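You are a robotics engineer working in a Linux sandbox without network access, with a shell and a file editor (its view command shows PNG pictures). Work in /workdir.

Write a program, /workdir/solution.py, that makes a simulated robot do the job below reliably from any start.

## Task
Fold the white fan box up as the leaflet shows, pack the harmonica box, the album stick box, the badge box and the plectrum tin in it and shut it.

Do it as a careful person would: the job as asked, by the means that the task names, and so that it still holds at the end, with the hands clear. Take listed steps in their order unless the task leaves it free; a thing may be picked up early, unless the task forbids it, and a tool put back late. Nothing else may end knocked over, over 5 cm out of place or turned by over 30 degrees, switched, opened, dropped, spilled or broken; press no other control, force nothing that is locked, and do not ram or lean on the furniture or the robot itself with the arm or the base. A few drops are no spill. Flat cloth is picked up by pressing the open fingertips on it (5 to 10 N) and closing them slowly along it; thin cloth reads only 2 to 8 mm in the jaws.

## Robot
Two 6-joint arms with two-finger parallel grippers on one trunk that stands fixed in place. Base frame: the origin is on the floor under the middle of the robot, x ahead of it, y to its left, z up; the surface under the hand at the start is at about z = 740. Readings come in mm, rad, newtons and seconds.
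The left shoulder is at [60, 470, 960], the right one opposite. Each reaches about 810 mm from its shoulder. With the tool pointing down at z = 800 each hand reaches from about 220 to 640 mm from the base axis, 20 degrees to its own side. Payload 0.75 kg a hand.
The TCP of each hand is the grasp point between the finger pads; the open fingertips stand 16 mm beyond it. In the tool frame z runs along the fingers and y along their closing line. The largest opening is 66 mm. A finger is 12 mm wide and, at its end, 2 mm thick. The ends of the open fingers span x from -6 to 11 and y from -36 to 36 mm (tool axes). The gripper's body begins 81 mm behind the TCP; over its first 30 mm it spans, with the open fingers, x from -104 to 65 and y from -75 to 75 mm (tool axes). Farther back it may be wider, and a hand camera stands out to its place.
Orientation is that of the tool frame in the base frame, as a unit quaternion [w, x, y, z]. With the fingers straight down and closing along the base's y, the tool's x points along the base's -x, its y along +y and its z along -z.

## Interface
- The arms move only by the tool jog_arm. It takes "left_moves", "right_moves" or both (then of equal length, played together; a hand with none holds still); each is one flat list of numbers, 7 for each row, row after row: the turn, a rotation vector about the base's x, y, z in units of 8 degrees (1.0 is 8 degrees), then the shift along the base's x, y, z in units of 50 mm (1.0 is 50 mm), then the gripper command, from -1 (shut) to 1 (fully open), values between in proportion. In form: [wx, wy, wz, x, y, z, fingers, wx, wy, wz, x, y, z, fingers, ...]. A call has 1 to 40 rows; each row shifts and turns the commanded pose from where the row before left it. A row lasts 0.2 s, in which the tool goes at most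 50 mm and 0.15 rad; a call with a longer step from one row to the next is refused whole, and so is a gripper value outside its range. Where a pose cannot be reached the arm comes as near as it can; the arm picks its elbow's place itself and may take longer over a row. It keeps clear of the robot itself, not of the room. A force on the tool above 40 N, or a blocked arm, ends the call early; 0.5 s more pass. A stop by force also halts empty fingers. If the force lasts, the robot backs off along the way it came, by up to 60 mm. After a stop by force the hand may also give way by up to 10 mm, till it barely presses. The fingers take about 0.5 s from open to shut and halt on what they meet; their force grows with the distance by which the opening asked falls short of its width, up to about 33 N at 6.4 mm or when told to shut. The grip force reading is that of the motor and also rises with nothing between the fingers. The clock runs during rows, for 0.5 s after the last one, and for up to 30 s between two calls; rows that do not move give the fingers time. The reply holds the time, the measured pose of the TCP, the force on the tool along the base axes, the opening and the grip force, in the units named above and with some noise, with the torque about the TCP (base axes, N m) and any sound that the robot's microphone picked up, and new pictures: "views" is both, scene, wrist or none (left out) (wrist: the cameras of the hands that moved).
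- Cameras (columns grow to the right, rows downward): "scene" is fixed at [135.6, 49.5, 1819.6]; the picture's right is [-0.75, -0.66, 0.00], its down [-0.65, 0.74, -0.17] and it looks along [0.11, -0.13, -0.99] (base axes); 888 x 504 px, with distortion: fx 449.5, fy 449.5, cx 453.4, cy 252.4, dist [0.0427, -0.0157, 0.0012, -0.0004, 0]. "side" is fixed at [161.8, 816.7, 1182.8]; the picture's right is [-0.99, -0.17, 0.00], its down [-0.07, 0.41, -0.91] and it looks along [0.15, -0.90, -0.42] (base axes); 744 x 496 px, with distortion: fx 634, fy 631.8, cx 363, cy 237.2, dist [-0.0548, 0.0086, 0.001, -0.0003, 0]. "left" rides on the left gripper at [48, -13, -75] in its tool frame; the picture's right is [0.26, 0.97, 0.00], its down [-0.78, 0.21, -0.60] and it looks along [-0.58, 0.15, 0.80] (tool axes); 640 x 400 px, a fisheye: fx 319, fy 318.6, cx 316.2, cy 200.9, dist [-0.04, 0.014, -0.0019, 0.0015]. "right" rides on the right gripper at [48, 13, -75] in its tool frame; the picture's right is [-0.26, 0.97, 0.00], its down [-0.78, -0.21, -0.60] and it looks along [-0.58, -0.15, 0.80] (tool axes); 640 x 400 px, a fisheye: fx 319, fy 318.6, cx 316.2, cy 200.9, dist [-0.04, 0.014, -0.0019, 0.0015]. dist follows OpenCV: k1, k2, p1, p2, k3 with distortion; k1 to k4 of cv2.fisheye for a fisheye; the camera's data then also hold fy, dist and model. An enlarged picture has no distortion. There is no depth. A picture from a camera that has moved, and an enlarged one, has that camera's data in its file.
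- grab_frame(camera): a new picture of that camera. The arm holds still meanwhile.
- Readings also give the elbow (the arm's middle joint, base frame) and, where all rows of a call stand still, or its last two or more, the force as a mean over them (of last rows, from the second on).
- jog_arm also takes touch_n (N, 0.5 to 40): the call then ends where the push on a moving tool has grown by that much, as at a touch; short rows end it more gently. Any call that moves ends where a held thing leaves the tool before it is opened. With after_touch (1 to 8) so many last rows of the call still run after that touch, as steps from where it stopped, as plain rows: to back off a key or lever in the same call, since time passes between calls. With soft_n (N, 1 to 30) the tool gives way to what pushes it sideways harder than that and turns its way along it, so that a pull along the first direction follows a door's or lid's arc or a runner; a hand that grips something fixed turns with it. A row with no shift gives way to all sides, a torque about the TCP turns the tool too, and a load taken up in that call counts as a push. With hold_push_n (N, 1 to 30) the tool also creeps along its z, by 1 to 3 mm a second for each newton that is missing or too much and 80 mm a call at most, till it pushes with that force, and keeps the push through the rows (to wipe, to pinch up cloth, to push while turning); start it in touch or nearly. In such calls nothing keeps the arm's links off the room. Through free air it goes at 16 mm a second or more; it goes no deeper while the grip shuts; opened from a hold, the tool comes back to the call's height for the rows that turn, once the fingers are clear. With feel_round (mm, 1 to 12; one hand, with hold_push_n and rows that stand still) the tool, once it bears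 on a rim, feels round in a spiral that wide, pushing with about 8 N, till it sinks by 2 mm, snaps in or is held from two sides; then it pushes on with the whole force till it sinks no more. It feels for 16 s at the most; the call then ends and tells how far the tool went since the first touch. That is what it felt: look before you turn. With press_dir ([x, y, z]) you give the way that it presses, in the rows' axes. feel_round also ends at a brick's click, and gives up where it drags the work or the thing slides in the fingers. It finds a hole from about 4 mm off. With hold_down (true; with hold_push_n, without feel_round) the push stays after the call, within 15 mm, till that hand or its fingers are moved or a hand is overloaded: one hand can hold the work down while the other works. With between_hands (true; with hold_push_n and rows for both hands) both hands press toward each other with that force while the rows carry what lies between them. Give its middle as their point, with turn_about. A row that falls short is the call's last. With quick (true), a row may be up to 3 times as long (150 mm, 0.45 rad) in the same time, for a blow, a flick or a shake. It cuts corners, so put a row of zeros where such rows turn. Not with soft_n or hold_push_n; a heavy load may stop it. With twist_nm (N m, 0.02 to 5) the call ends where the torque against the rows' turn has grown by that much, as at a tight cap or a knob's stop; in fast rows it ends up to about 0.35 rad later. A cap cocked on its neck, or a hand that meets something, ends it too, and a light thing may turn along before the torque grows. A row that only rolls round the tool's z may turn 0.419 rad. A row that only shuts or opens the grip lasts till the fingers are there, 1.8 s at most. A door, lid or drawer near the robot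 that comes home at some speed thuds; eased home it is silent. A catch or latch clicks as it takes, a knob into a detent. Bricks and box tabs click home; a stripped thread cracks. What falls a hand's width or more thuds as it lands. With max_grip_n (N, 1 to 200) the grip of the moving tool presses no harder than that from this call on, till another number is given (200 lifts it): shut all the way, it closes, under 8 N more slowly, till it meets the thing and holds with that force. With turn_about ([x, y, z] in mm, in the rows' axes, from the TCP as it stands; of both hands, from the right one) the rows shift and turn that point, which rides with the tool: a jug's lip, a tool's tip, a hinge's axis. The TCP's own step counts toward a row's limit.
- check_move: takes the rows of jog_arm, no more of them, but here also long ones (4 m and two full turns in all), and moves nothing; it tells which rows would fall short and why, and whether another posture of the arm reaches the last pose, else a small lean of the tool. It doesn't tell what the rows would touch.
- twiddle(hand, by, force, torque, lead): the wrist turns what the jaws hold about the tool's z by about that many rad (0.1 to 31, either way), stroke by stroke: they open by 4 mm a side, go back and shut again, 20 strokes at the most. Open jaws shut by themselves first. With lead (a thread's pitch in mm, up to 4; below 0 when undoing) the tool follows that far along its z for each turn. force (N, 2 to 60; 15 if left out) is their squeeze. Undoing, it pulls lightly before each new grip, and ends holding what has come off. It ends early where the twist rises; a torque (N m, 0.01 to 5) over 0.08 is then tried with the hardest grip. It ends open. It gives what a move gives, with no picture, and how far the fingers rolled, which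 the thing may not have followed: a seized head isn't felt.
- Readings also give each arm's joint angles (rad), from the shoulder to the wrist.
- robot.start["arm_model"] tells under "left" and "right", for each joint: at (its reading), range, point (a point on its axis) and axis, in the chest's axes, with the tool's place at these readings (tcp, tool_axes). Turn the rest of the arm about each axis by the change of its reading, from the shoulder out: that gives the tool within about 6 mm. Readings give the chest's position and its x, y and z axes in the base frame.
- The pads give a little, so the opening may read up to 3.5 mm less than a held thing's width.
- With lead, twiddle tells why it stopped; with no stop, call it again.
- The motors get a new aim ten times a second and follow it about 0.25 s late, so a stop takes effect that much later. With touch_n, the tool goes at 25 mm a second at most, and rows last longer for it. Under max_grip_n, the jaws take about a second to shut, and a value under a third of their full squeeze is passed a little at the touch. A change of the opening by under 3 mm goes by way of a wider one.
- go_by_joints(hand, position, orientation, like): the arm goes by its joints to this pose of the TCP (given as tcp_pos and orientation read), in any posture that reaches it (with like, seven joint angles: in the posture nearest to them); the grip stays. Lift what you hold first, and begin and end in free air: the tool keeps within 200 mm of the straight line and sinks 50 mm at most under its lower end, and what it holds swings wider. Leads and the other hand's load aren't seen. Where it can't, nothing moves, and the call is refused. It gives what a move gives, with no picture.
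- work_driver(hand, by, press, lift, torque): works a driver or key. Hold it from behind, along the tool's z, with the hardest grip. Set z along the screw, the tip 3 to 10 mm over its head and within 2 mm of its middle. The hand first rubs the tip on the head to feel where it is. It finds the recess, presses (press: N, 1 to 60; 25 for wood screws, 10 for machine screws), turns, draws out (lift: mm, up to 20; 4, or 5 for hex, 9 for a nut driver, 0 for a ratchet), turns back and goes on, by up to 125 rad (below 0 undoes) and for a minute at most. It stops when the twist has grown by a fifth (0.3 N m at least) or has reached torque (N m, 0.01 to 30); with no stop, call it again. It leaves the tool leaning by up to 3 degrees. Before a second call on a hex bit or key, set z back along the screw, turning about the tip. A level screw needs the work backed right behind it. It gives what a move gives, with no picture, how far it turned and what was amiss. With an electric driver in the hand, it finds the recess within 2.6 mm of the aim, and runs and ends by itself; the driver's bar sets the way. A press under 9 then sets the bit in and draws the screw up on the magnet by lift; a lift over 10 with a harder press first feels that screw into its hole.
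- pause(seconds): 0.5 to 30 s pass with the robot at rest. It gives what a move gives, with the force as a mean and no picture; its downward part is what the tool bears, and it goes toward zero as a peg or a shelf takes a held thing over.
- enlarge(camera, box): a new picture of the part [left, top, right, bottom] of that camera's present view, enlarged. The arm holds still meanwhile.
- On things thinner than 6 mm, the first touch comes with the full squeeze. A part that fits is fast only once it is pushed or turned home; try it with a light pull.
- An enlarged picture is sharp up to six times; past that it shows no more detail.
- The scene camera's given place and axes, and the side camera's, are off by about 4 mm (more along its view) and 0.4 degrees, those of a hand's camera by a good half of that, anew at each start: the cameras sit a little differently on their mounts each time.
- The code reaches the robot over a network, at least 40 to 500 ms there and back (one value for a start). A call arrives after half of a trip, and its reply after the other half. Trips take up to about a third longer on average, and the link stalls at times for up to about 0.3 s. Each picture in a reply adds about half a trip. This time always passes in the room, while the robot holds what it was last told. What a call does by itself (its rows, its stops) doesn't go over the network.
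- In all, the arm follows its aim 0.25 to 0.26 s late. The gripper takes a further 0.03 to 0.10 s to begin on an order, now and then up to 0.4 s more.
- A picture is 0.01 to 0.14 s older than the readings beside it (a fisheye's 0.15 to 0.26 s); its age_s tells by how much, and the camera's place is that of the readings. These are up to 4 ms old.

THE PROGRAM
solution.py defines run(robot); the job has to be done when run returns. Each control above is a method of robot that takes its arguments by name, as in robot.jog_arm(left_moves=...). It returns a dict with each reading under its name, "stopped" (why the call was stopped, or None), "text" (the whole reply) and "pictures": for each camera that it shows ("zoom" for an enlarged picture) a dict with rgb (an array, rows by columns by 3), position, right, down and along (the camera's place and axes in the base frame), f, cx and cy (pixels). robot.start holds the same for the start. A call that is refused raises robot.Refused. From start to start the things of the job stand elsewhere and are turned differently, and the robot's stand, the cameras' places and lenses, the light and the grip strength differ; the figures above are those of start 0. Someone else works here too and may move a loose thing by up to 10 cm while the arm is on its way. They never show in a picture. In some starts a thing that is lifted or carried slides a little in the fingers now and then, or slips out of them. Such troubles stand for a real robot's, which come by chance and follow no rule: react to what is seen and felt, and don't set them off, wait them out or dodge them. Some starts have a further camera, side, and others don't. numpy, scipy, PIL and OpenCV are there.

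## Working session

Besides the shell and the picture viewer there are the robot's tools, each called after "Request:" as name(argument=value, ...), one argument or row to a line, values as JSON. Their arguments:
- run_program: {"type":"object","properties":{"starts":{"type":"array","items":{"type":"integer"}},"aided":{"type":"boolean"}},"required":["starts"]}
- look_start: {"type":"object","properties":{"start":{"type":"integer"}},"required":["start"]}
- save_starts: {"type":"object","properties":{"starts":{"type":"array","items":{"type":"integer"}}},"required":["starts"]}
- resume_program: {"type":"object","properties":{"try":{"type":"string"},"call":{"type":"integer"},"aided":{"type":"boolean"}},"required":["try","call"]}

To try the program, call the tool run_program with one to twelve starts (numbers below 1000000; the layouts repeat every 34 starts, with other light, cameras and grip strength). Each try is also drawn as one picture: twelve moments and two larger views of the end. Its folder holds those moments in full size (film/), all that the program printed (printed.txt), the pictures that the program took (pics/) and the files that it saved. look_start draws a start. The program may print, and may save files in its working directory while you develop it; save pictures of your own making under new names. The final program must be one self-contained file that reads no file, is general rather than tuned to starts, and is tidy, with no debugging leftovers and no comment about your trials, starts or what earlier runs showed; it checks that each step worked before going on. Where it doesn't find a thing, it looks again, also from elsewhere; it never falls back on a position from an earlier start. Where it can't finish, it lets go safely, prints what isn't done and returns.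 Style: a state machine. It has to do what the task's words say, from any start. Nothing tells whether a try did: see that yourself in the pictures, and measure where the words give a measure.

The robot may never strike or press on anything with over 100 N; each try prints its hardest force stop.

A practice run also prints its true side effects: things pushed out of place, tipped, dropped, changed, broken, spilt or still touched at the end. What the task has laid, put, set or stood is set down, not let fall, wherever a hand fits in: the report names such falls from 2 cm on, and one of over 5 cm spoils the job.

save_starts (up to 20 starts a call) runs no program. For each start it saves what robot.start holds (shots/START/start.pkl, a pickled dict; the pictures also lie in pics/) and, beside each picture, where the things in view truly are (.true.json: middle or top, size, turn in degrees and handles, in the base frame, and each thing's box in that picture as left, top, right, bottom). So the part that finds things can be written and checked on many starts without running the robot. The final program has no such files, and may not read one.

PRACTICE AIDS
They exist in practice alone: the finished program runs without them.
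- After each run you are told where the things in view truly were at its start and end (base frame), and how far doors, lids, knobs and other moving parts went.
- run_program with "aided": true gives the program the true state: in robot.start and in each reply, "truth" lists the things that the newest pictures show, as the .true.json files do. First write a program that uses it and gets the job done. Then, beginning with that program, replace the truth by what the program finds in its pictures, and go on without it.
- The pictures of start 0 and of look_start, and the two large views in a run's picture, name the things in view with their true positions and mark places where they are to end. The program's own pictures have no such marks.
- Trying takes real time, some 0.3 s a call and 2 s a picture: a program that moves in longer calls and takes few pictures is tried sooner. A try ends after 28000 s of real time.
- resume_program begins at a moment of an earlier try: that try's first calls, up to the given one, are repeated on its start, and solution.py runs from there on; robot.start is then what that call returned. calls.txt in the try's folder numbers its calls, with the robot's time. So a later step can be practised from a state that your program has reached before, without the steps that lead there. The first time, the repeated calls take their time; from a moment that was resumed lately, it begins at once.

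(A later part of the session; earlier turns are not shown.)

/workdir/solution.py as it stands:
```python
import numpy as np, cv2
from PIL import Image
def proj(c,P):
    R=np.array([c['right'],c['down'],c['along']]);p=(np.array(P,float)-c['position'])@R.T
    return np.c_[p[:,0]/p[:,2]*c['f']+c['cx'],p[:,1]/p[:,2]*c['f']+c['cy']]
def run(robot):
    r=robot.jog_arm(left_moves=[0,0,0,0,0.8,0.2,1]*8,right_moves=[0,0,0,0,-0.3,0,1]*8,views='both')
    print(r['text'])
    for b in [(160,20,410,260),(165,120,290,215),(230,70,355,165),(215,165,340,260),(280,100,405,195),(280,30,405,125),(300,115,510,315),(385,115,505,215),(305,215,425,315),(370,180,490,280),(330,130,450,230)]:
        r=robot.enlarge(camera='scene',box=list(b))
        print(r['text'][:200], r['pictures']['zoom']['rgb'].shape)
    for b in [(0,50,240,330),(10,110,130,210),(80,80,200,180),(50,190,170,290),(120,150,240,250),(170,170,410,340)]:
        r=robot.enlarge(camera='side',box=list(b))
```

Request:
run_program(
  starts=[0],
  aided=true,
)

```text
start 0: the program ran to its end; ended at 7 s after 18 calls; force stops 0; side effects: none; picture: runs/003_start0/film.png
truly, at the start (base frame, mm): white fan box middle [412.0, -129.0, 750.0], turned 0.0 degrees; harmonica box middle [359.0, 318.0, 760.0], turned 108.0 degrees; white fan box inside top [412.0, -127.0, 752.0], turned 0.0 degrees; album stick box middle [311.0, -363.0, 758.0], turned -176.0 degrees; badge box middle [394.0, -443.0, 758.0], turned -158.0 degrees; plectrum tin middle [282.0, 212.0, 758.0], turned -55.0 degrees; white fan box left lid wing middle [308.0, 64.0, 750.0], turned to 0.0 degrees (shut 90.0, open 0.0); white fan box lid middle [412.0, 61.0, 750.0], turned to 0.0 degrees (shut 90.0, open 0.0); white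 fan box left back ear middle [298.0, -32.0, 750.0], turned to 0.0 degrees (shut 90.0, open 0.0); white fan box back wall middle [412.0, -31.0, 750.0], turned to -0.0 degrees (shut 90.0, open 0.0); packing project board middle [397.0, -70.0, 744.0], turned -90.0 degrees; white fan box lid flap middle [412.0, 148.0, 750.0], turned to 0.0 degrees (shut 90.0, open 0.0); white fan box left side middle [297.0, -129.0, 750.0], turned to 0.0 degrees (shut 90.0, open 0.0); white fan box right lid wing middle [516.0, 64.0, 750.0], turned to 0.0 degrees (shut 90.0, open 0.0); white fan box right back ear middle [526.0, -32.0, 750.0], turned to 0.0 degrees (shut 90.0, open 0.0); white fan box right side middle [527.0, -129.0, 750.0], turned to 0.0 degrees (shut 90.0, open 0.0)
truly, at the end (base frame, mm): white fan box middle [412.0, -129.0, 750.0], turned 0.0 degrees; harmonica box middle [359.0, 318.0, 760.0], turned 108.0 degrees; white fan box inside top [412.0, -127.0, 752.0], turned 0.0 degrees; album stick box middle [311.0, -363.0, 758.0], turned -176.0 degrees; badge box middle [394.0, -443.0, 758.0], turned -158.0 degrees; plectrum tin middle [282.0, 212.0, 758.0], turned -55.0 degrees; green patch plug middle [529.0, 371.0, 747.0], turned -109.0 degrees; white fan box lid flap middle [412.0, 148.0, 750.0], turned to 0.0 degrees (shut 90.0, open 0.0); green patch plug middle [529.0, 419.0, 747.0], turned 109.0 degrees; white patch plug middle [529.0, -511.0, 747.0], turned 109.0 degrees; white patch plug middle [529.0, -559.0, 747.0], turned -109.0 degrees; white fan box inner wall middle [412.0, -283.0, 750.0], turned to -0.0 degrees (shut 90.0, open 0.0); white fan box wall top middle [412.0, -255.0, 750.0], turned to -0.0 degrees (shut 90.0, open 0.0); white fan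 box left lid wing middle [308.0, 64.0, 750.0], turned to 0.0 degrees (shut 90.0, open 0.0); white fan box lid middle [412.0, 61.0, 750.0], turned to 0.0 degrees (shut 90.0, open 0.0); white fan box front wall middle [412.0, -226.0, 750.0], turned to -0.0 degrees (shut 90.0, open 0.0)
truly, parts that move: white fan box left lid wing turns from 90 (shut) to 0 (open) degrees: 0 at the start, 0 to 0 on the way, 0 at the end; white fan box lid turns from 90 (shut) to 0 (open) degrees: 0 at the start, 0 to 0 on the way, 0 at the end; white fan box left back ear turns from 90 (shut) to 0 (open) degrees: 0 at the start, 0 to 0 on the way, 0 at the end; white fan box back wall turns from 90 (shut) to 0 (open) degrees: -0 at the start, -0 to -0 on the way, -0 at the end; white fan box lid flap turns from 90 (shut) to 0 (open) degrees: 0 at the start, 0 to 0 on the way, 0 at the end; white fan box left side turns from 90 (shut) to 0 (open) degrees: 0 at the start, 0 to 0 on the way, 0 at the end; white fan box right lid wing turns from 90 (shut) to 0 (open) degrees: 0 at the start, 0 to 0 on the way, 0 at the end; white fan box right back ear turns from 90 (shut) to 0 (open) degrees: 0 at the start, 0 to 0 on the way, 0 at the end
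time_s: 2.2
left_tcp_pos: [352.8, 344.0, 1037.8]
left_orientation: [-0.009, 0.001, 1.0, 0.004]
left_wrist_force: [2.2, -1.8, 1.3]
left_ft_torque: [-0.01, -0.04, 0.03]
left_gripper_width: 65.9
left_grasp_force: 0.0
left_joint angles: [0.407, -0.119, 0.0, 1.78, 0.0, 1.497, 0.405]
left_elbow: [82.5, 458.8, 1264.4]
right_tcp_pos: [406.7, -469.1, 1081.8]
right_orientation: [-0.012, 0.0, 1.0, -0.001]
right_wrist_force: [3.2, 0.7, 0.3]
right_ft_torque: [-0.01, 0.05, -0.02]
right_gripper_width: 65.9
right_grasp_force: 0.0
right_joint angles: [0.003, -0.024, 0.0, 1.527, 0.0, 1.663, 0.002]
right_elbow: [112.4, -472.8, 1258.8]
left joints allow a turn about the tool's z of: [3.316, -2.618]
right joints allow a turn about the tool's z of: [2.967, -2.967]
chest position: [0.2, 0.1, 960.0]
chest axes: [[1.0, 0.0, 0.0], [0.0, 1.0, 0.0], [0.0, 0.0, 1.0]]
2.12 times; it has an f, cx and cy of its own (505, 888, 3)
5.34 times; it has an f, cx and cy of its own (505, 888, 3)
5.34 times; it has an f, cx and cy of its own (505, 888, 3)
5.33 times; it has an f, cx and cy of its own (505, 888, 3)
5.33 times; it has an f, cx and cy of its own (505, 888, 3)
5.36 times; it has an f, cx and cy of its own (505, 888, 3)
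2.53 times; it has an f, cx and cy of its own (505, 888, 3)
5.06 times; it has an f, cx and cy of its own (505, 888, 3)
5.05 times; it has an f, cx and cy of its own (505, 888, 3)
5.05 times; it has an f, cx and cy of its own (505, 888, 3)
5.06 times; it has an f, cx and cy of its own (505, 888, 3)
```

```bash
cd /workdir; ls runs/003_start0 runs/003_start0/pics; cat runs/003_start0/calls.txt | cut -c1-200 | head -5
```

```text
runs/003_start0:
calls.txt
film
film.png
pics
printed.txt
solution.py

runs/003_start0/pics:
000_left.json
000_left.png
000_right.json
000_right.png
000_scene.json
000_scene.png
000_side.json
000_side.png
001_left.json
001_left.png
001_right.json
001_right.png
001_scene.json
001_scene.png
002_zoom.json
002_zoom.png
003_zoom.json
003_zoom.png
004_zoom.json
004_zoom.png
005_zoom.json
005_zoom.png
006_zoom.json
006_zoom.png
007_zoom.json
007_zoom.png
008_zoom.json
008_zoom.png
009_zoom.json
009_zoom.png
010_zoom.json
010_zoom.png
011_zoom.json
011_zoom.png
012_zoom.json
012_zoom.png
013_zoom.json
013_zoom.png
014_zoom.json
014_zoom.png
015_zoom.json
015_zoom.png
016_zoom.json
016_zoom.png
017_zoom.json
017_zoom.png
018_zoom.json
018_zoom.png
1 2.2 s jog_arm
2 2.7 s enlarge
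3 3.0 s enlarge
4 3.3 s enlarge
5 3.5 s enlarge
```

```bash
cd /workdir; mkdir -p tools; cat > tools/sheet.py <<'E'
import sys,cv2,numpy as np
def sheet(files,out,cols=2,w=888,label=True):
    ims=[]
    for f in files:
        im=cv2.imread(f); 
        im=cv2.resize(im,(w,int(im.shape[0]*w/im.shape[1])),interpolation=cv2.INTER_AREA if w<im.shape[1] else cv2.INTER_CUBIC)
        if label: cv2.putText(im,f.split('/')[-1][:-4],(5,18),0,0.6,(0,255,255),2)
        ims.append(im)
    h=max(i.shape[0] for i in ims)
    ims=[np.vstack([i,np.zeros((h-i.shape[0],w,3),np.uint8)]) for i in ims]
    while len(ims)%cols: ims.append(np.zeros((h,w,3),np.uint8))
    cv2.imwrite(out,np.vstack([np.hstack(ims[i:i+cols]) for i in range(0,len(ims),cols)]))
if __name__=='__main__':
    sheet(sys.argv[4:],sys.argv[1],int(sys.argv[2]),int(sys.argv[3]))
E
python3 tools/sheet.py /tmp/a.png 2 888 runs/003_start0/pics/00[2-7]_zoom.png;  python3 tools/sheet.py /tmp/b.png 2 888 runs/003_start0/pics/00[89]_zoom.png runs/003_start0/pics/01[0-1]_zoom.png
```

```text
(no output)
```

View /tmp/a.png

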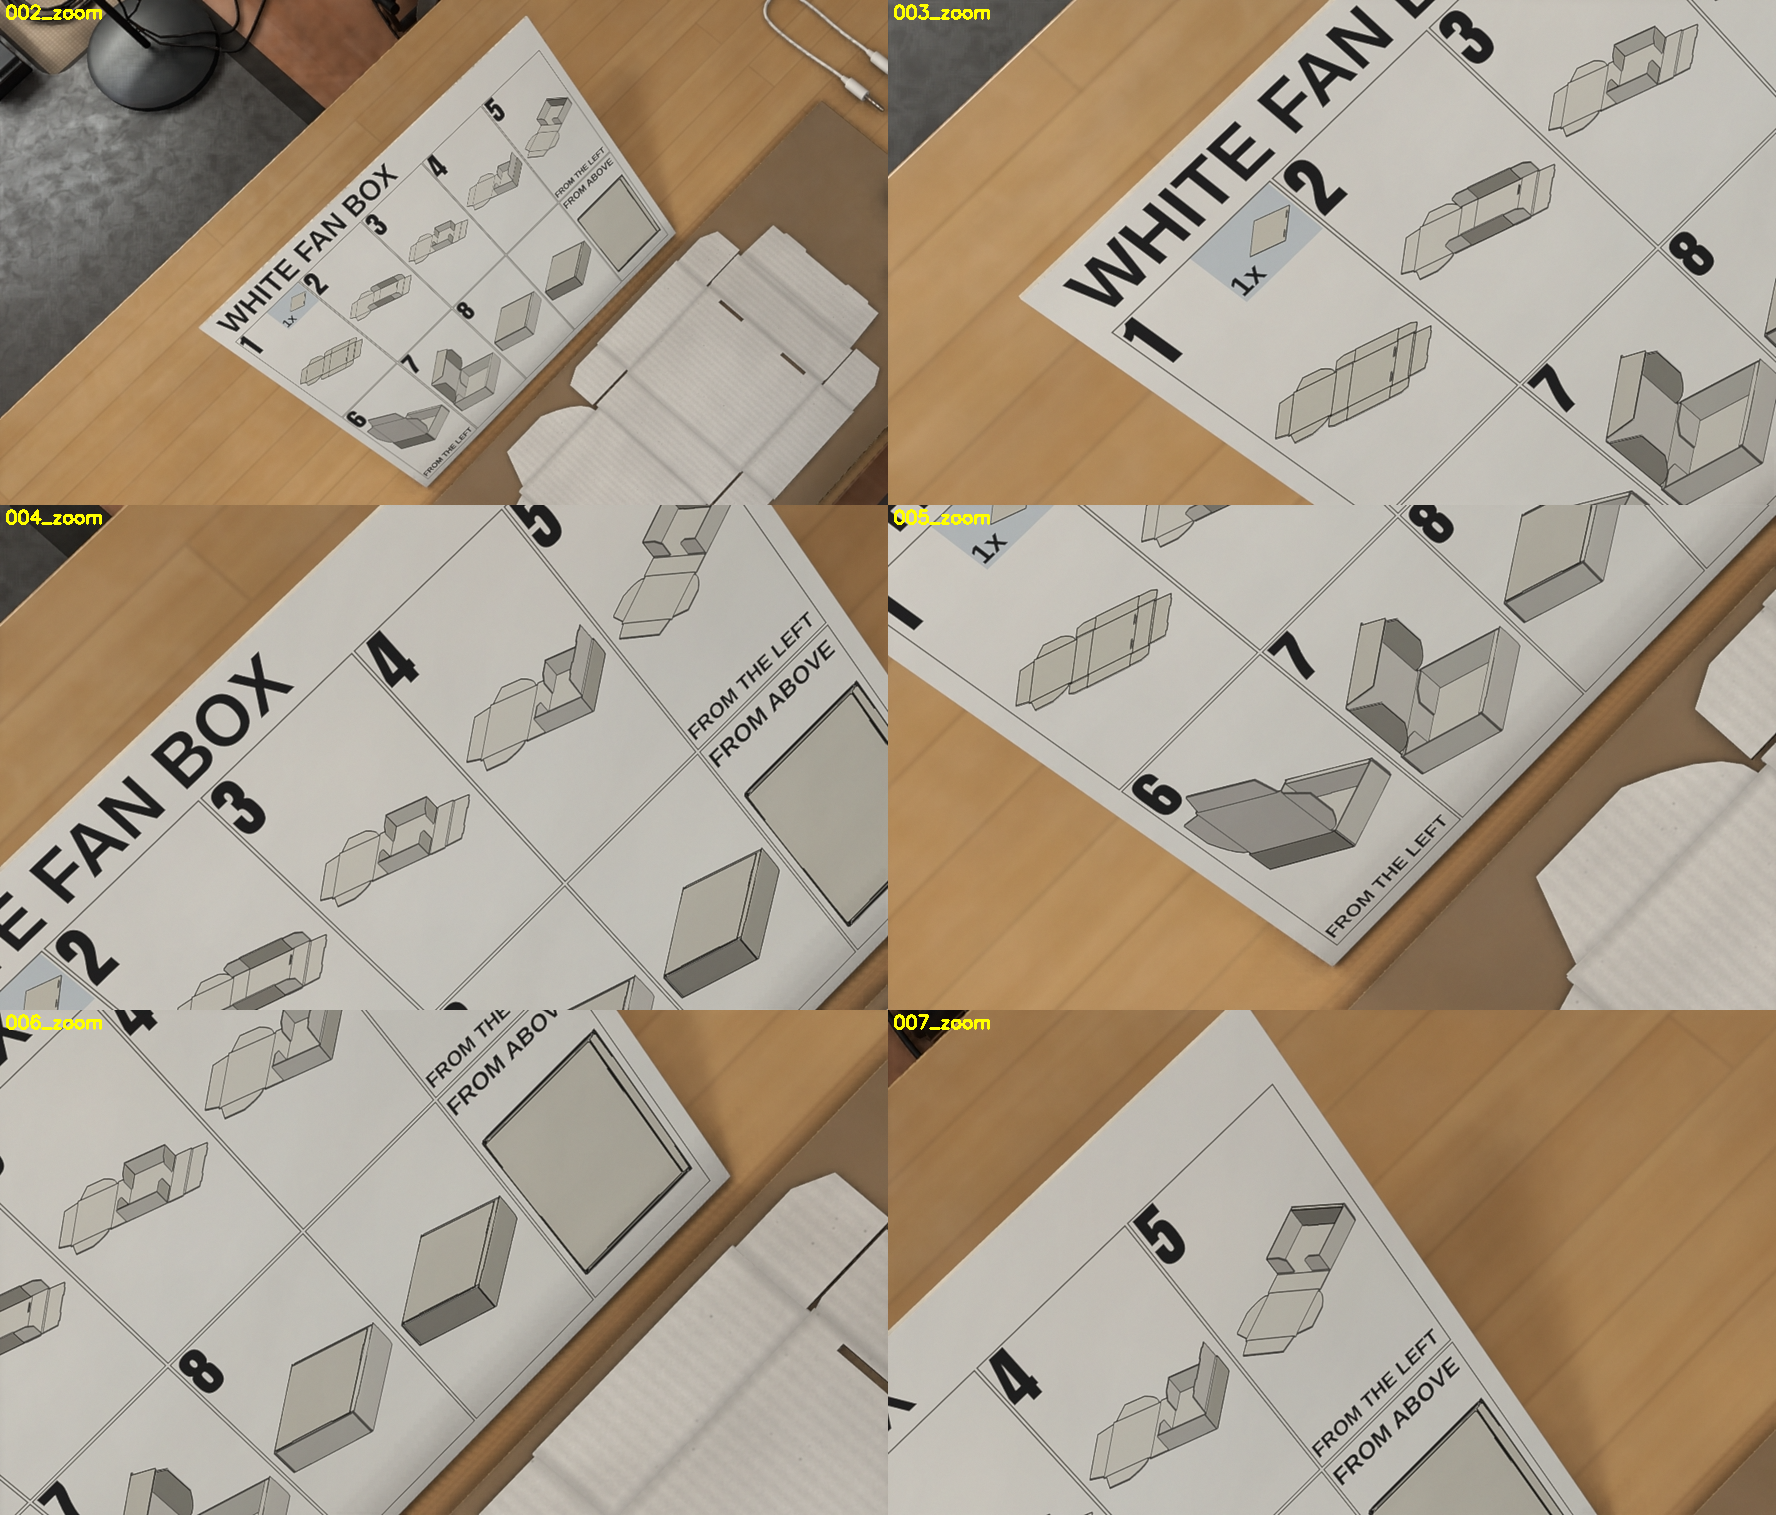

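View /tmp/b.png

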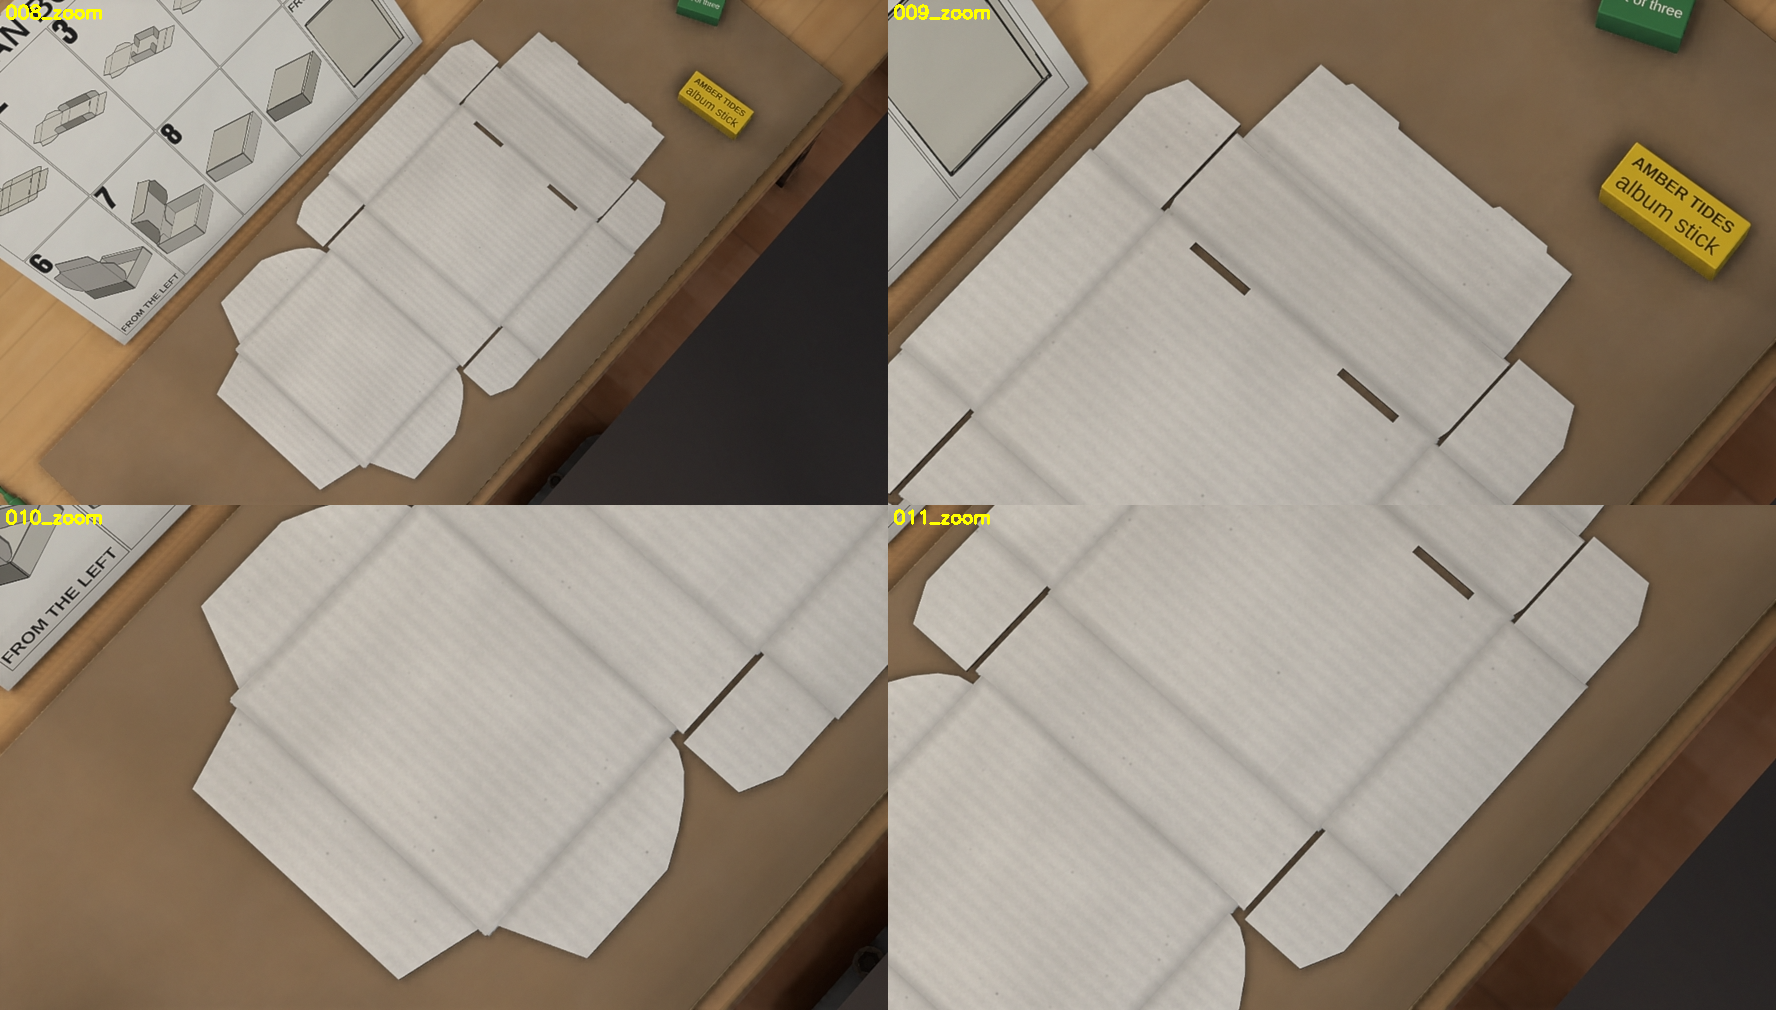

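```bash
cd /workdir; python3 - <<'E'
import json,glob,numpy as np
P={}
for s in range(34):
    T={}
    for f in glob.glob(f'shots/{s}/pics/*.true.json'):
        for t in json.load(open(f))['things']: T[t['name']]=t
    b=np.array(T['white fan box']['centre'])
    for n,t in T.items():
        if n not in P and T['white fan box']['yaw']==0:
            t=dict(t);t.pop('box',None)
            for k in('centre','pivot','handles','top'):
                if k in t: t[k]=(np.array(t[k])-b).tolist()
            P[n]=t
for n,t in P.items(): print(t)
E
cat > tools/rect.py <<'E'
import json,cv2,numpy as np
def load(p):
    c=json.load(open(p[:-4]+'.json')); c={k:(np.array(v,float) if isinstance(v,list) else v) for k,v in c.items()}
    c['rgb']=cv2.imread(p)[:,:,::-1].copy(); return c
def proj(c,P):
    P=np.asarray(P,float); R=np.array([c['right'],c['down'],c['along']]); p=(P-c['position'])@R.T
    x=p[...,0]/p[...,2]; y=p[...,1]/p[...,2]
    d=c.get('dist')
    if d is not None and c.get('model')=='fisheye':
        r=np.hypot(p[...,0],p[...,1]); th=np.arctan2(r,p[...,2]); t2=th*th
        s=th*(1+t2*(d[0]+t2*(d[1]+t2*(d[2]+t2*d[3]))))/np.maximum(r,1e-9); x=p[...,0]*s; y=p[...,1]*s
    elif d is not None:
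        r2=x*x+y*y; k=1+r2*(d[0]+r2*(d[1]+r2*d[4]))
        x,y=x*k+2*d[2]*x*y+d[3]*(r2+2*x*x), y*k+d[2]*(r2+2*y*y)+2*d[3]*x*y
    return np.stack([x*c['f']+c['cx'],y*c.get('fy',c['f'])+c['cy']],-1)
def ortho(c,x0,x1,y0,y1,z,s):
    # image: right = -y, down = -x
    ys=np.arange(y1,y0,-1/s); xs=np.arange(x1,x0,-1/s)
    Y,X=np.meshgrid(ys,xs); uv=proj(c,np.stack([X,Y,X*0+z],-1)).astype(np.float32)
    return cv2.remap(c['rgb'],uv[...,0],uv[...,1],cv2.INTER_CUBIC)
E
python3 - <<'E'
import sys; sys.path.insert(0,'/workdir/tools')
from rect import *
c=load('/workdir/runs/003_start0/pics/008_zoom.png'); print({k:v for k,v in c.items() if k!='rgb'})
s=3.2
im=ortho(c,412-160,412+160,-129-210,-129+320,752,s)[:,:,::-1].copy()
for y in range(-200,320,20):
    u=int((320-y)*s); cv2.line(im,(u,0),(u,12),(0,255,255),1); cv2.putText(im,str(y),(u-12,26),0,.4,(0,255,255),1)
for x in range(-140,160,20):
    v=int((160-x)*s); cv2.line(im,(0,v),(12,v),(0,255,255),1); cv2.putText(im,str(x),(14,v+4),0,.4,(0,255,255),1)
cv2.imwrite('/tmp/a.png',im)
g=ortho(c,412-160,412+160,-129-210,-129+320,752,4)
m=(g[...,2]>130).astype(np.uint8)
cs,h=cv2.findContours(m,cv2.RETR_CCOMP,cv2.CHAIN_APPROX_NONE)
for k in cs:
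    if 1000<cv2.contourArea(k):
        a=cv2.approxPolyDP(k,2.5,True)[:,0]
        print(cv2.contourArea(k),[(round(160-v/4,1),round(320-u/4,1)) for u,v in a.tolist()])
E
```

```text
{'name': 'white fan box', 'centre': [0.0, 0.0, 0.0], 'size': [178.0, 143.0, 3.0], 'yaw': 0.0, 'tilt': 0, 'foot_top_z': [749.0, 752.0]}
{'name': 'harmonica box', 'centre': [-53.0, 447.0, 10.0], 'size': [104.0, 32.0, 22.0], 'yaw': 108.0, 'tilt': 0, 'foot_top_z': [749.0, 771.0]}
{'name': 'white fan box inside', 'top': [0.0, 2.0, 2.0], 'size': [151.0, 106.0], 'yaw': 0.0}
{'name': 'album stick box', 'centre': [-101.0, -234.0, 8.0], 'size': [70.0, 30.0, 18.0], 'yaw': -176.0, 'tilt': 0, 'foot_top_z': [749.0, 767.0]}
{'name': 'badge box', 'centre': [-18.0, -314.0, 8.0], 'size': [44.0, 44.0, 18.0], 'yaw': -158.0, 'tilt': 0, 'foot_top_z': [749.0, 767.0]}
{'name': 'plectrum tin', 'centre': [-130.0, 341.0, 8.0], 'size': [49.0, 49.0, 18.0], 'yaw': -55.0, 'tilt': 0, 'foot_top_z': [749.0, 767.0]}
{'name': 'white fan box left lid wing', 'centre': [-104.0, 193.0, 0.0], 'handles': [[-120.0, 205.0, 0.0]], 'moves': 'turns', 'axis': [0.0, 1.0, 0.0], 'pivot': [-85.0, 190.0, 0.0], 'now': 0.0, 'shut_open': [90.0, 0.0]}
{'name': 'white fan box lid', 'centre': [0.0, 190.0, 0.0], 'moves': 'turns', 'axis': [1.0, 0.0, 0.0], 'pivot': [0.0, 123.0, 0.0], 'now': 0.0, 'shut_open': [90.0, 0.0]}
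{'name': 'white fan box left back ear', 'centre': [-114.0, 97.0, 0.0], 'handles': [[-104.0, 119.0, 0.0]], 'moves': 'turns', 'axis': [1.0, 0.0, 0.0], 'pivot': [-115.0, 69.0, 0.0], 'now': 0.0, 'shut_open': [90.0, 0.0]}
{'name': 'white fan box back wall', 'centre': [0.0, 98.0, 0.0], 'moves': 'turns', 'axis': [1.0, 0.0, 0.0], 'pivot': [0.0, 72.0, 0.0], 'now': -0.0, 'shut_open': [90.0, 0.0]}
{'name': 'packing project board', 'centre': [-15.0, 59.0, -6.0], 'size': [800.0, 330.0, 9.0], 'yaw': -90.0, 'tilt': 0, 'foot_top_z': [740.0, 749.0]}
{'name': 'white fan box lid flap', 'centre': [0.0, 277.0, 0.0], 'handles': [[0.0, 291.0, 0.0]], 'moves': 'turns', 'axis': [1.0, 0.0, 0.0], 'pivot': [0.0, 256.0, 0.0], 'now': 0.0, 'shut_open': [90.0, 0.0]}
{'name': 'white fan box left side', 'centre': [-115.0, 0.0, 0.0], 'moves': 'turns', 'axis': [0.0, 1.0, 0.0], 'pivot': [-89.0, 0.0, 0.0], 'now': 0.0, 'shut_open': [90.0, 0.0]}
{'name': 'white fan box right lid wing', 'centre': [104.0, 193.0, 0.0], 'handles': [[119.0, 205.0, 0.0]], 'moves': 'turns', 'axis': [0.0, -1.0, 0.0], 'pivot': [84.0, 190.0, 0.0], 'now': 0.0, 'shut_open': [90.0, 0.0]}
{'name': 'white fan box right back ear', 'centre': [114.0, 97.0, 0.0], 'handles': [[110.0, 119.0, 0.0]], 'moves': 'turns', 'axis': [1.0, 0.0, 0.0], 'pivot': [115.0, 69.0, 0.0], 'now': 0.0, 'shut_open': [90.0, 0.0]}
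{'name': 'white fan box right side', 'centre': [115.0, 0.0, 0.0], 'moves': 'turns', 'axis': [0.0, -1.0, 0.0], 'pivot': [89.0, 0.0, 0.0], 'now': 0.0, 'shut_open': [90.0, 0.0]}
{'name': 'white fan box left front ear', 'centre': [-115.0, -97.0, 0.0], 'handles': [[-104.0, -120.0, 0.0]], 'moves': 'turns', 'axis': [-1.0, 0.0, 0.0], 'pivot': [-115.0, -68.0, 0.0], 'now': -0.0, 'shut_open': [90.0, 0.0]}
{'name': 'white fan box inner wall', 'centre': [0.0, -154.0, 0.0], 'handles': [[0.0, -171.0, 0.0]], 'moves': 'turns', 'axis': [-1.0, 0.0, 0.0], 'pivot': [0.0, -129.0, 0.0], 'now': -0.0, 'shut_open': [90.0, 0.0]}
{'name': 'white fan box wall top', 'centre': [0.0, -126.0, 0.0], 'moves': 'turns', 'axis': [-1.0, 0.0, 0.0], 'pivot': [0.0, -122.0, 0.0], 'now': -0.0, 'shut_open': [90.0, 0.0]}
{'name': 'white fan box front wall', 'centre': [0.0, -97.0, 0.0], 'moves': 'turns', 'axis': [-1.0, 0.0, 0.0], 'pivot': [0.0, -71.0, 0.0], 'now': -0.0, 'shut_open': [90.0, 0.0]}
{'name': 'white fan box right front ear', 'centre': [114.0, -97.0, 0.0], 'handles': [[110.0, -120.0, 0.0]], 'moves': 'turns', 'axis': [-1.0, 0.0, 0.0], 'pivot': [115.0, -68.0, 0.0], 'now': -0.0, 'shut_open': [90.0, 0.0]}
{'name': 'box leaflet', 'centre': [271.0, 2.0, 123.0], 'size': [420.0, 193.0, 265.0], 'yaw': -94.0, 'tilt': 0, 'foot_top_z': [740.0, 1005.0]}
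{'position': array([ 135.6,   49.5, 1819.6]), 'right': array([-0.7502, -0.6612,  0.    ]), 'down': array([-0.6518,  0.7395, -0.1682]), 'along': array([ 0.1112, -0.1262, -0.9857]), 'f': 1137.7, 'cx': 565.4, 'cy': 346.5, 'age_s': 0.035}
1808472.5 [(61.0, 294.0), (-73.0, 294.5), (-84.5, 253.8), (-85.5, 252.8), (-89.8, 252.8), (-91.0, 251.5), (-91.0, 245.5), (-131.2, 229.8), (-132.5, 228.5), (-132.5, 173.0), (-123.5, 155.2), (-115.8, 143.2), (-106.8, 133.5), (-98.5, 128.2), (-91.8, 127.0), (-91.0, 126.2), (-91.0, 121.8), (-94.8, 120.8), (-94.8, 69.8), (-96.2, 66.8), (-97.8, 66.5), (-98.8, 67.5), (-98.5, 123.5), (-132.8, 124.0), (-134.8, 121.8), (-143.5, 103.2), (-143.2, 67.2), (-145.2, 66.2), (-145.8, 2.0), (-145.5, -69.5), (-143.8, -70.5), (-144.0, -109.5), (-134.0, -128.8), (-99.0, -128.8), (-99.0, -70.2), (-97.8, -69.2), (-96.0, -69.8), (-96.2, -72.0), (-95.2, -74.0), (-96.8, -78.5), (-97.0, -123.2), (-96.2, -124.2), (-93.2, -124.0), (-92.2, -125.0), (-92.5, -136.0), (-90.0, -178.8), (-89.2, -179.2), (-74.8, -179.0), (-70.8, -182.2), (-41.0, -182.2), (-38.2, -179.2), (24.0, -179.5), (26.0, -182.2), (55.8, -182.5), (59.2, -179.2), (75.0, -179.2), (77.5, -146.0), (77.8, -125.8), (78.8, -124.5), (82.0, -124.5), (82.5, -123.5), (82.5, -79.5), (81.0, -75.0), (82.0, -70.2), (83.8, -70.0), (84.8, -71.0), (84.5, -128.0), (85.2, -129.8), (119.5, -129.8), (129.8, -110.0), (129.5, -71.2), (131.5, -70.0), (132.2, 13.8), (132.0, 65.2), (130.0, 67.0), (130.5, 102.8), (120.2, 123.0), (85.8, 123.2), (85.2, 66.2), (82.8, 65.8), (81.2, 69.0), (81.8, 119.5), (77.8, 120.8), (78.2, 126.2), (85.0, 127.2), (94.2, 132.8), (102.5, 141.8), (110.8, 154.0), (120.0, 172.0), (120.5, 227.2), (118.2, 229.0), (78.8, 244.5), (78.2, 251.0), (72.5, 252.8), (63.5, 287.8)]
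3069.5 [(-37.0, -65.5), (-37.0, -68.5), (-38.0, -69.5), (-71.5, -69.5), (-74.2, -68.8), (-73.5, -64.0), (-38.0, -64.2)]
3066.5 [(60.0, -65.2), (59.2, -69.8), (23.0, -69.2), (23.0, -65.5), (24.0, -64.5), (59.2, -64.5)]
9721.5 [(160.0, 253.2), (156.2, -92.8), (156.8, -95.2), (160.0, -96.2)]
```

View /tmp/a.png

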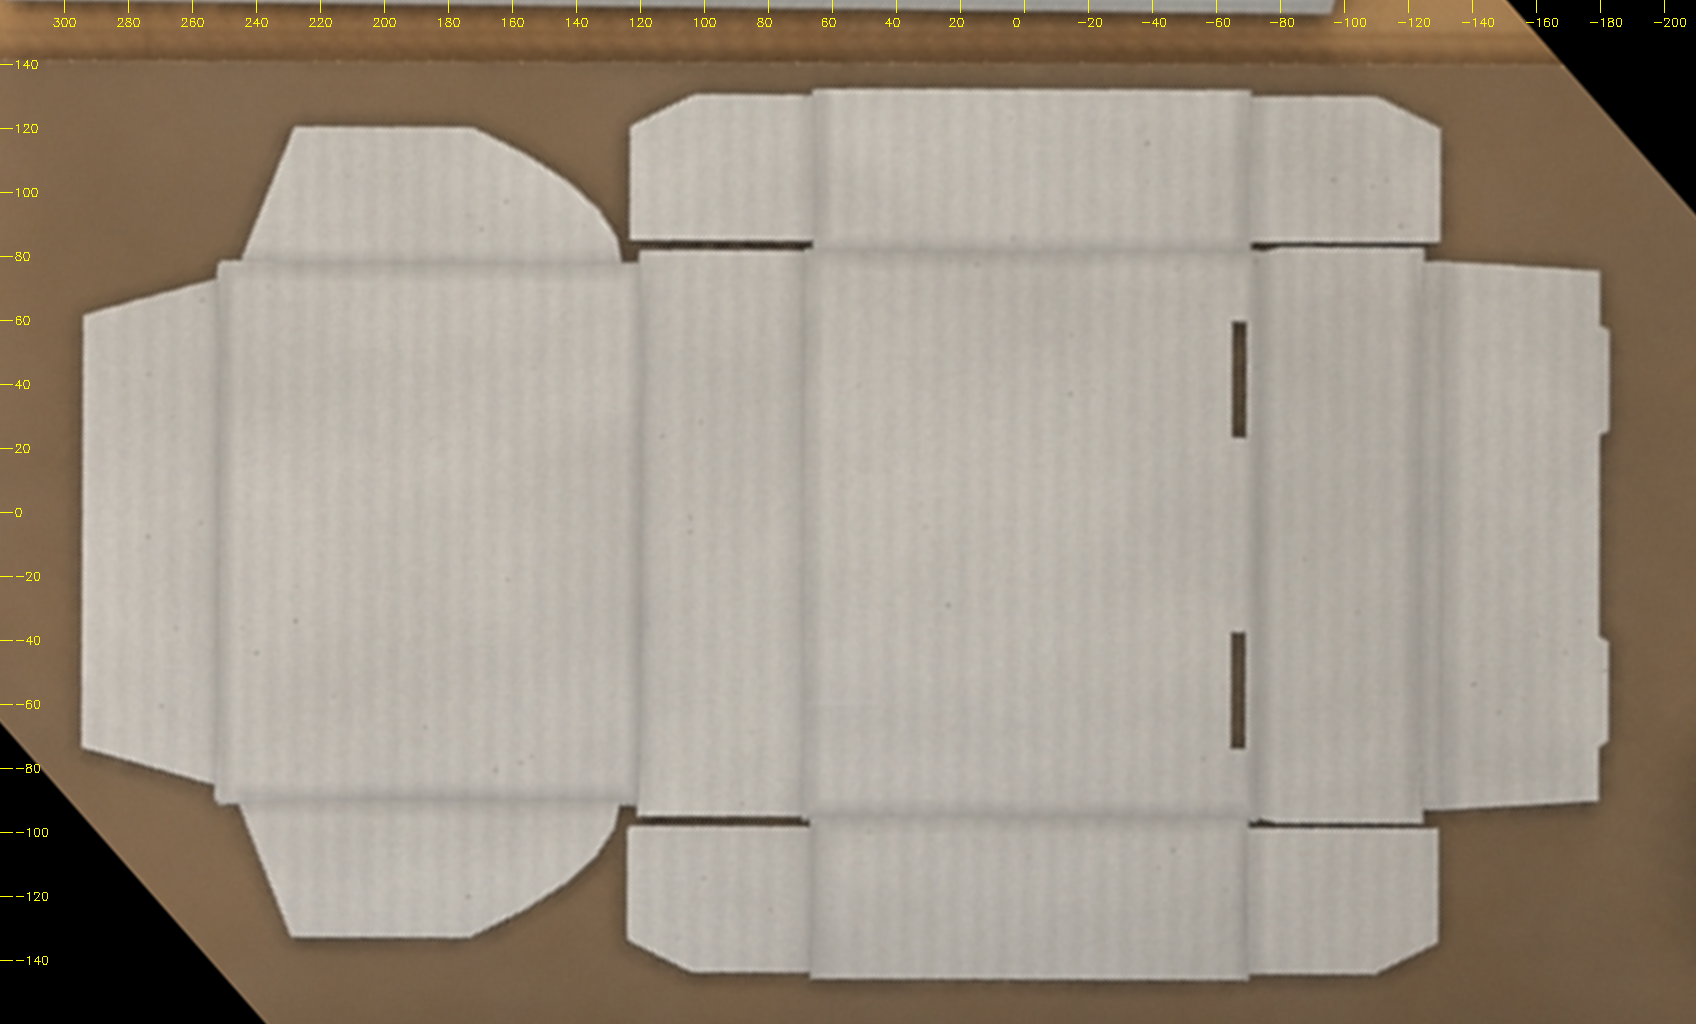

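```bash
cd /workdir; mkdir -p dev; cat > dev/lib0.py <<'E'
import numpy as np, cv2, time, pickle
from scipy.spatial.transform import Rotation as Rot
np.set_printoptions(precision=1,suppress=True,linewidth=160)
A=lambda *v: np.array(v,float)
def unit(v): v=np.asarray(v,float); return v/np.linalg.norm(v)
def rv(v): return Rot.from_rotvec(v).as_matrix()
def logR(R): return Rot.from_matrix(R).as_rotvec()
def q2R(q): return Rot.from_quat([q[1],q[2],q[3],q[0]]).as_matrix()
def R2q(R): q=Rot.from_matrix(R).as_quat(); return [float(q[3]),float(q[0]),float(q[1]),float(q[2])]
def tool(az,tilt,roll=0):
    """fingers point toward azimuth az, tilt from straight down; roll 0: closing line level, camera underneath"""
    a,t,r=np.radians([az,tilt,roll])
    return rv([0,0,a])@rv([0,-t,0])@np.diag([-1.,1,-1])@rv([0,0,r])
TIP=16.0
class Bot:
    def __init__(s,robot):
        s.r=robot; s.last=robot.start; s.truth={}; s.log=[]; s.n=0
        s.cmd={}; s.grip={}
        s.take(robot.start)
        for h in('left','right'):
            s.sync(h); s.grip[h]=float(np.clip(s.last[h+'_gripper_width']/33-1,-1,1))
            if s.grip[h]>.97: s.grip[h]=1.
            if s.grip[h]<-.9: s.grip[h]=-1.
    def take(s,r):
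        s.last={**s.last,**r}
        t=r.get('truth')
        if t:
            if isinstance(t,dict): t=t.get('things',t)
            for x in t: s.truth[x['name'].replace('white fan box ','')]=x
    def R(s,h): return q2R(s.last[h+'_orientation'])
    def tip(s,h): return np.array(s.last[h+'_tcp_pos'])+TIP*s.R(h)[:,2]
    def F(s,h): return np.array(s.last[h+'_wrist_force'])
    def sync(s,h): s.cmd[h]=(s.tip(h),s.R(h))
    def rows(s,h,way,v,w):
        p,R=s.cmd[h]; g=s.grip[h]; out=[]
        for x in way:
            p1=p if x[0] is None else np.asarray(x[0],float); R1=R if len(x)<2 or x[1] is None else x[1]; g1=g if len(x)<3 or x[2] is None else x[2]
            d=logR(R1@R.T); n=max(1,int(np.ceil(max(np.linalg.norm(p1-p)/v,np.linalg.norm(d)/w)-1e-6)))
            for i in range(1,n+1): out.append((p+(p1-p)*i/n,rv(d*i/n)@R,g+(g1-g)*i/n))
            p,R,g=p1,R1,g1
        return out
    def move(s,left=None,right=None,v=35,w=.14,rest=0,views=None,**kw):
        P={h:s.rows(h,x,v,w) for h,x in(('left',left),('right',right)) if x}
        n=max(len(x) for x in P.values())+rest
        for h in P: P[h]+= [P[h][-1]]*(n-len(P[h]))
        for i in range(0,n,40):
            a={}
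            for h in P:
                p,R=s.cmd[h]; m=[]
                for p1,R1,g in P[h][i:i+40]:
                    m+=[*(logR(R1@R.T)/np.radians(8)),*((p1-TIP*R1[:,2]-p+TIP*R[:,2])/50),g]; p,R=p1,R1
                s.cmd[h]=(p,R); s.grip[h]=g; a[h+'_moves']=[float(x) for x in m]
            if views and i+40>=n: a['views']=views
            r=s.r.jog_arm(**a,**kw); s.n+=1; s.take(r)
            if r['stopped']:
                print('  STOP',r['stopped'])
                for h in P: s.sync(h)
                break
        snd=[l for l in r['text'].split('\n') if 'sound' in l.lower() or 'heard' in l.lower()]
        if snd: print('  ',snd)
        return r
    def go(s,h,p,R=None,g=None,fix=1,**kw):
        """free air: go there, and correct by the readings"""
        R=s.cmd[h][1] if R is None else R
        r=s.move(**{h:[(p,R,g)]},**kw)
        for i in range(fix):
            s.sync(h); r=s.move(**{h:[(p,R,g)]},v=10)
        return r
    def by(s,h,d,g=None,**kw): return s.move(**{h:[(s.cmd[h][0]+np.asarray(d,float),None,g)]},**kw)
    def show(s,h,tag=''):
        print(f'[{s.n}] {tag} {h[0]} tip',s.tip(h)-s.O,'err',s.tip(h)-s.cmd[h][0],'rot',np.degrees(logR(s.R(h)@s.cmd[h][1].T)),'F',s.F(h),'w',s.last[h+'_gripper_width'],'t',s.last['time_s'])
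    O=np.zeros(3)
    def grab(s,c):
        r=s.r.grab_frame(camera=c); s.n+=1; s.take(r); return r['pictures'][c]
    def zoom(s,c,P,half):
        cam=s.r.start['pictures'][c] if c in s.r.start['pictures'] else s.cams[c]
        R=np.array([cam['right'],cam['down'],cam['along']]); p=R@(np.asarray(P)-cam['position'])
        u,v=p[0]/p[2]*cam['f']+cam['cx'],p[1]/p[2]*cam['f']+cam['cy']; k=half/p[2]*cam['f']; H,W=cam['rgb'].shape[:2]
        r=s.r.enlarge(camera=c,box=[int(max(0,u-k*W/H)),int(max(0,v-k)),int(min(W,u+k*W/H)),int(min(H,v+k))]); s.n+=1; s.take(r); return r['pictures']['zoom']
    def state(s,tag=''):
        b=s.truth['white fan box']
        print(f'[{s.n}] {tag} box',b['centre'],b['yaw'],b.get('tilt'),{''.join(w[0] for w in k.split()):int(t['now']) for k,t in s.truth.items() if 'now' in t and abs(t['now'])>=1})
E
cat > dev/e1.py <<'E'
def run(robot):
    b=Bot(robot); print(type(robot.start.get('truth')))
    O=A(*b.truth['white fan box']['centre'][:2],749); b.O=O
    t0=time.time()
    b.move(left=[(A(330,330,950),tool(-40,20),-1)],right=[(O+A(-30,-60,150),tool(0,0),-1)]); b.show('right'); b.show('left')
    for i in range(2): b.by('right',A(0,0,0)); b.show('right','zero')
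    for d in [(2,0,0),(2,0,0),(2,0,0),(2,0,0),(-2,0,0),(-2,0,0),(-2,0,0),(-2,0,0),(0,0,2),(0,0,2),(0,0,2),(0,0,2),(0,0,-2),(0,0,-2),(0,0,-2),(0,0,-2),(0,2,0),(0,2,0),(0,2,0),(0,-2,0),(0,-2,0),(0,-2,0)]:
        b.by('right',A(*d)); b.show('right',str(d))
    print('wall',time.time()-t0)
    for h,poses in (('right',[((-30,-60,150),(0,0,0)),((-30,-60,60),(0,0,0)),((0,-60,60),(45,0,0)),((0,-60,60),(45,30,0)),((0,-60,60),(90,45,0)),((0,-60,60),(45,45,90)),((0,-60,60),(45,45,-90)),((0,-150,60),(90,45,160)),((-80,-150,60),(0,30,90))]),
                    ('left',[((-30,120,100),(0,0,0)),((0,60,60),(-50,30,0)),((0,60,60),(-90,45,0)),((0,60,60),(-60,45,90)),((0,60,60),(-60,45,-90))])):
        for p,a in poses:
            b.go(h,O+A(*p),tool(*a),1); b.show(h,str(a)); print(b.last[h+'_joint angles']); b.grab(h)
        if h=='right': b.go(h,A(350,-400,950),tool(0,0),-1,fix=0)
    print('wall',time.time()-t0)
    b.go('left',O+A(0,100,100),tool(-60,30),-1)
    b.go('left',O+A(0,100,20),tool(-60,30),-1)
    for i in range(12): b.by('left',A(0,0,-4),rest=2); b.show('left','press')
    b.zoom('side',O+A(0,100,20),60)
    print(b.last['text'])
    b.by('left',A(0,0,60)); b.show('left')
    print('wall',time.time()-t0)
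E
cat dev/lib0.py dev/e1.py > solution.py
```

```text
(no output)
```

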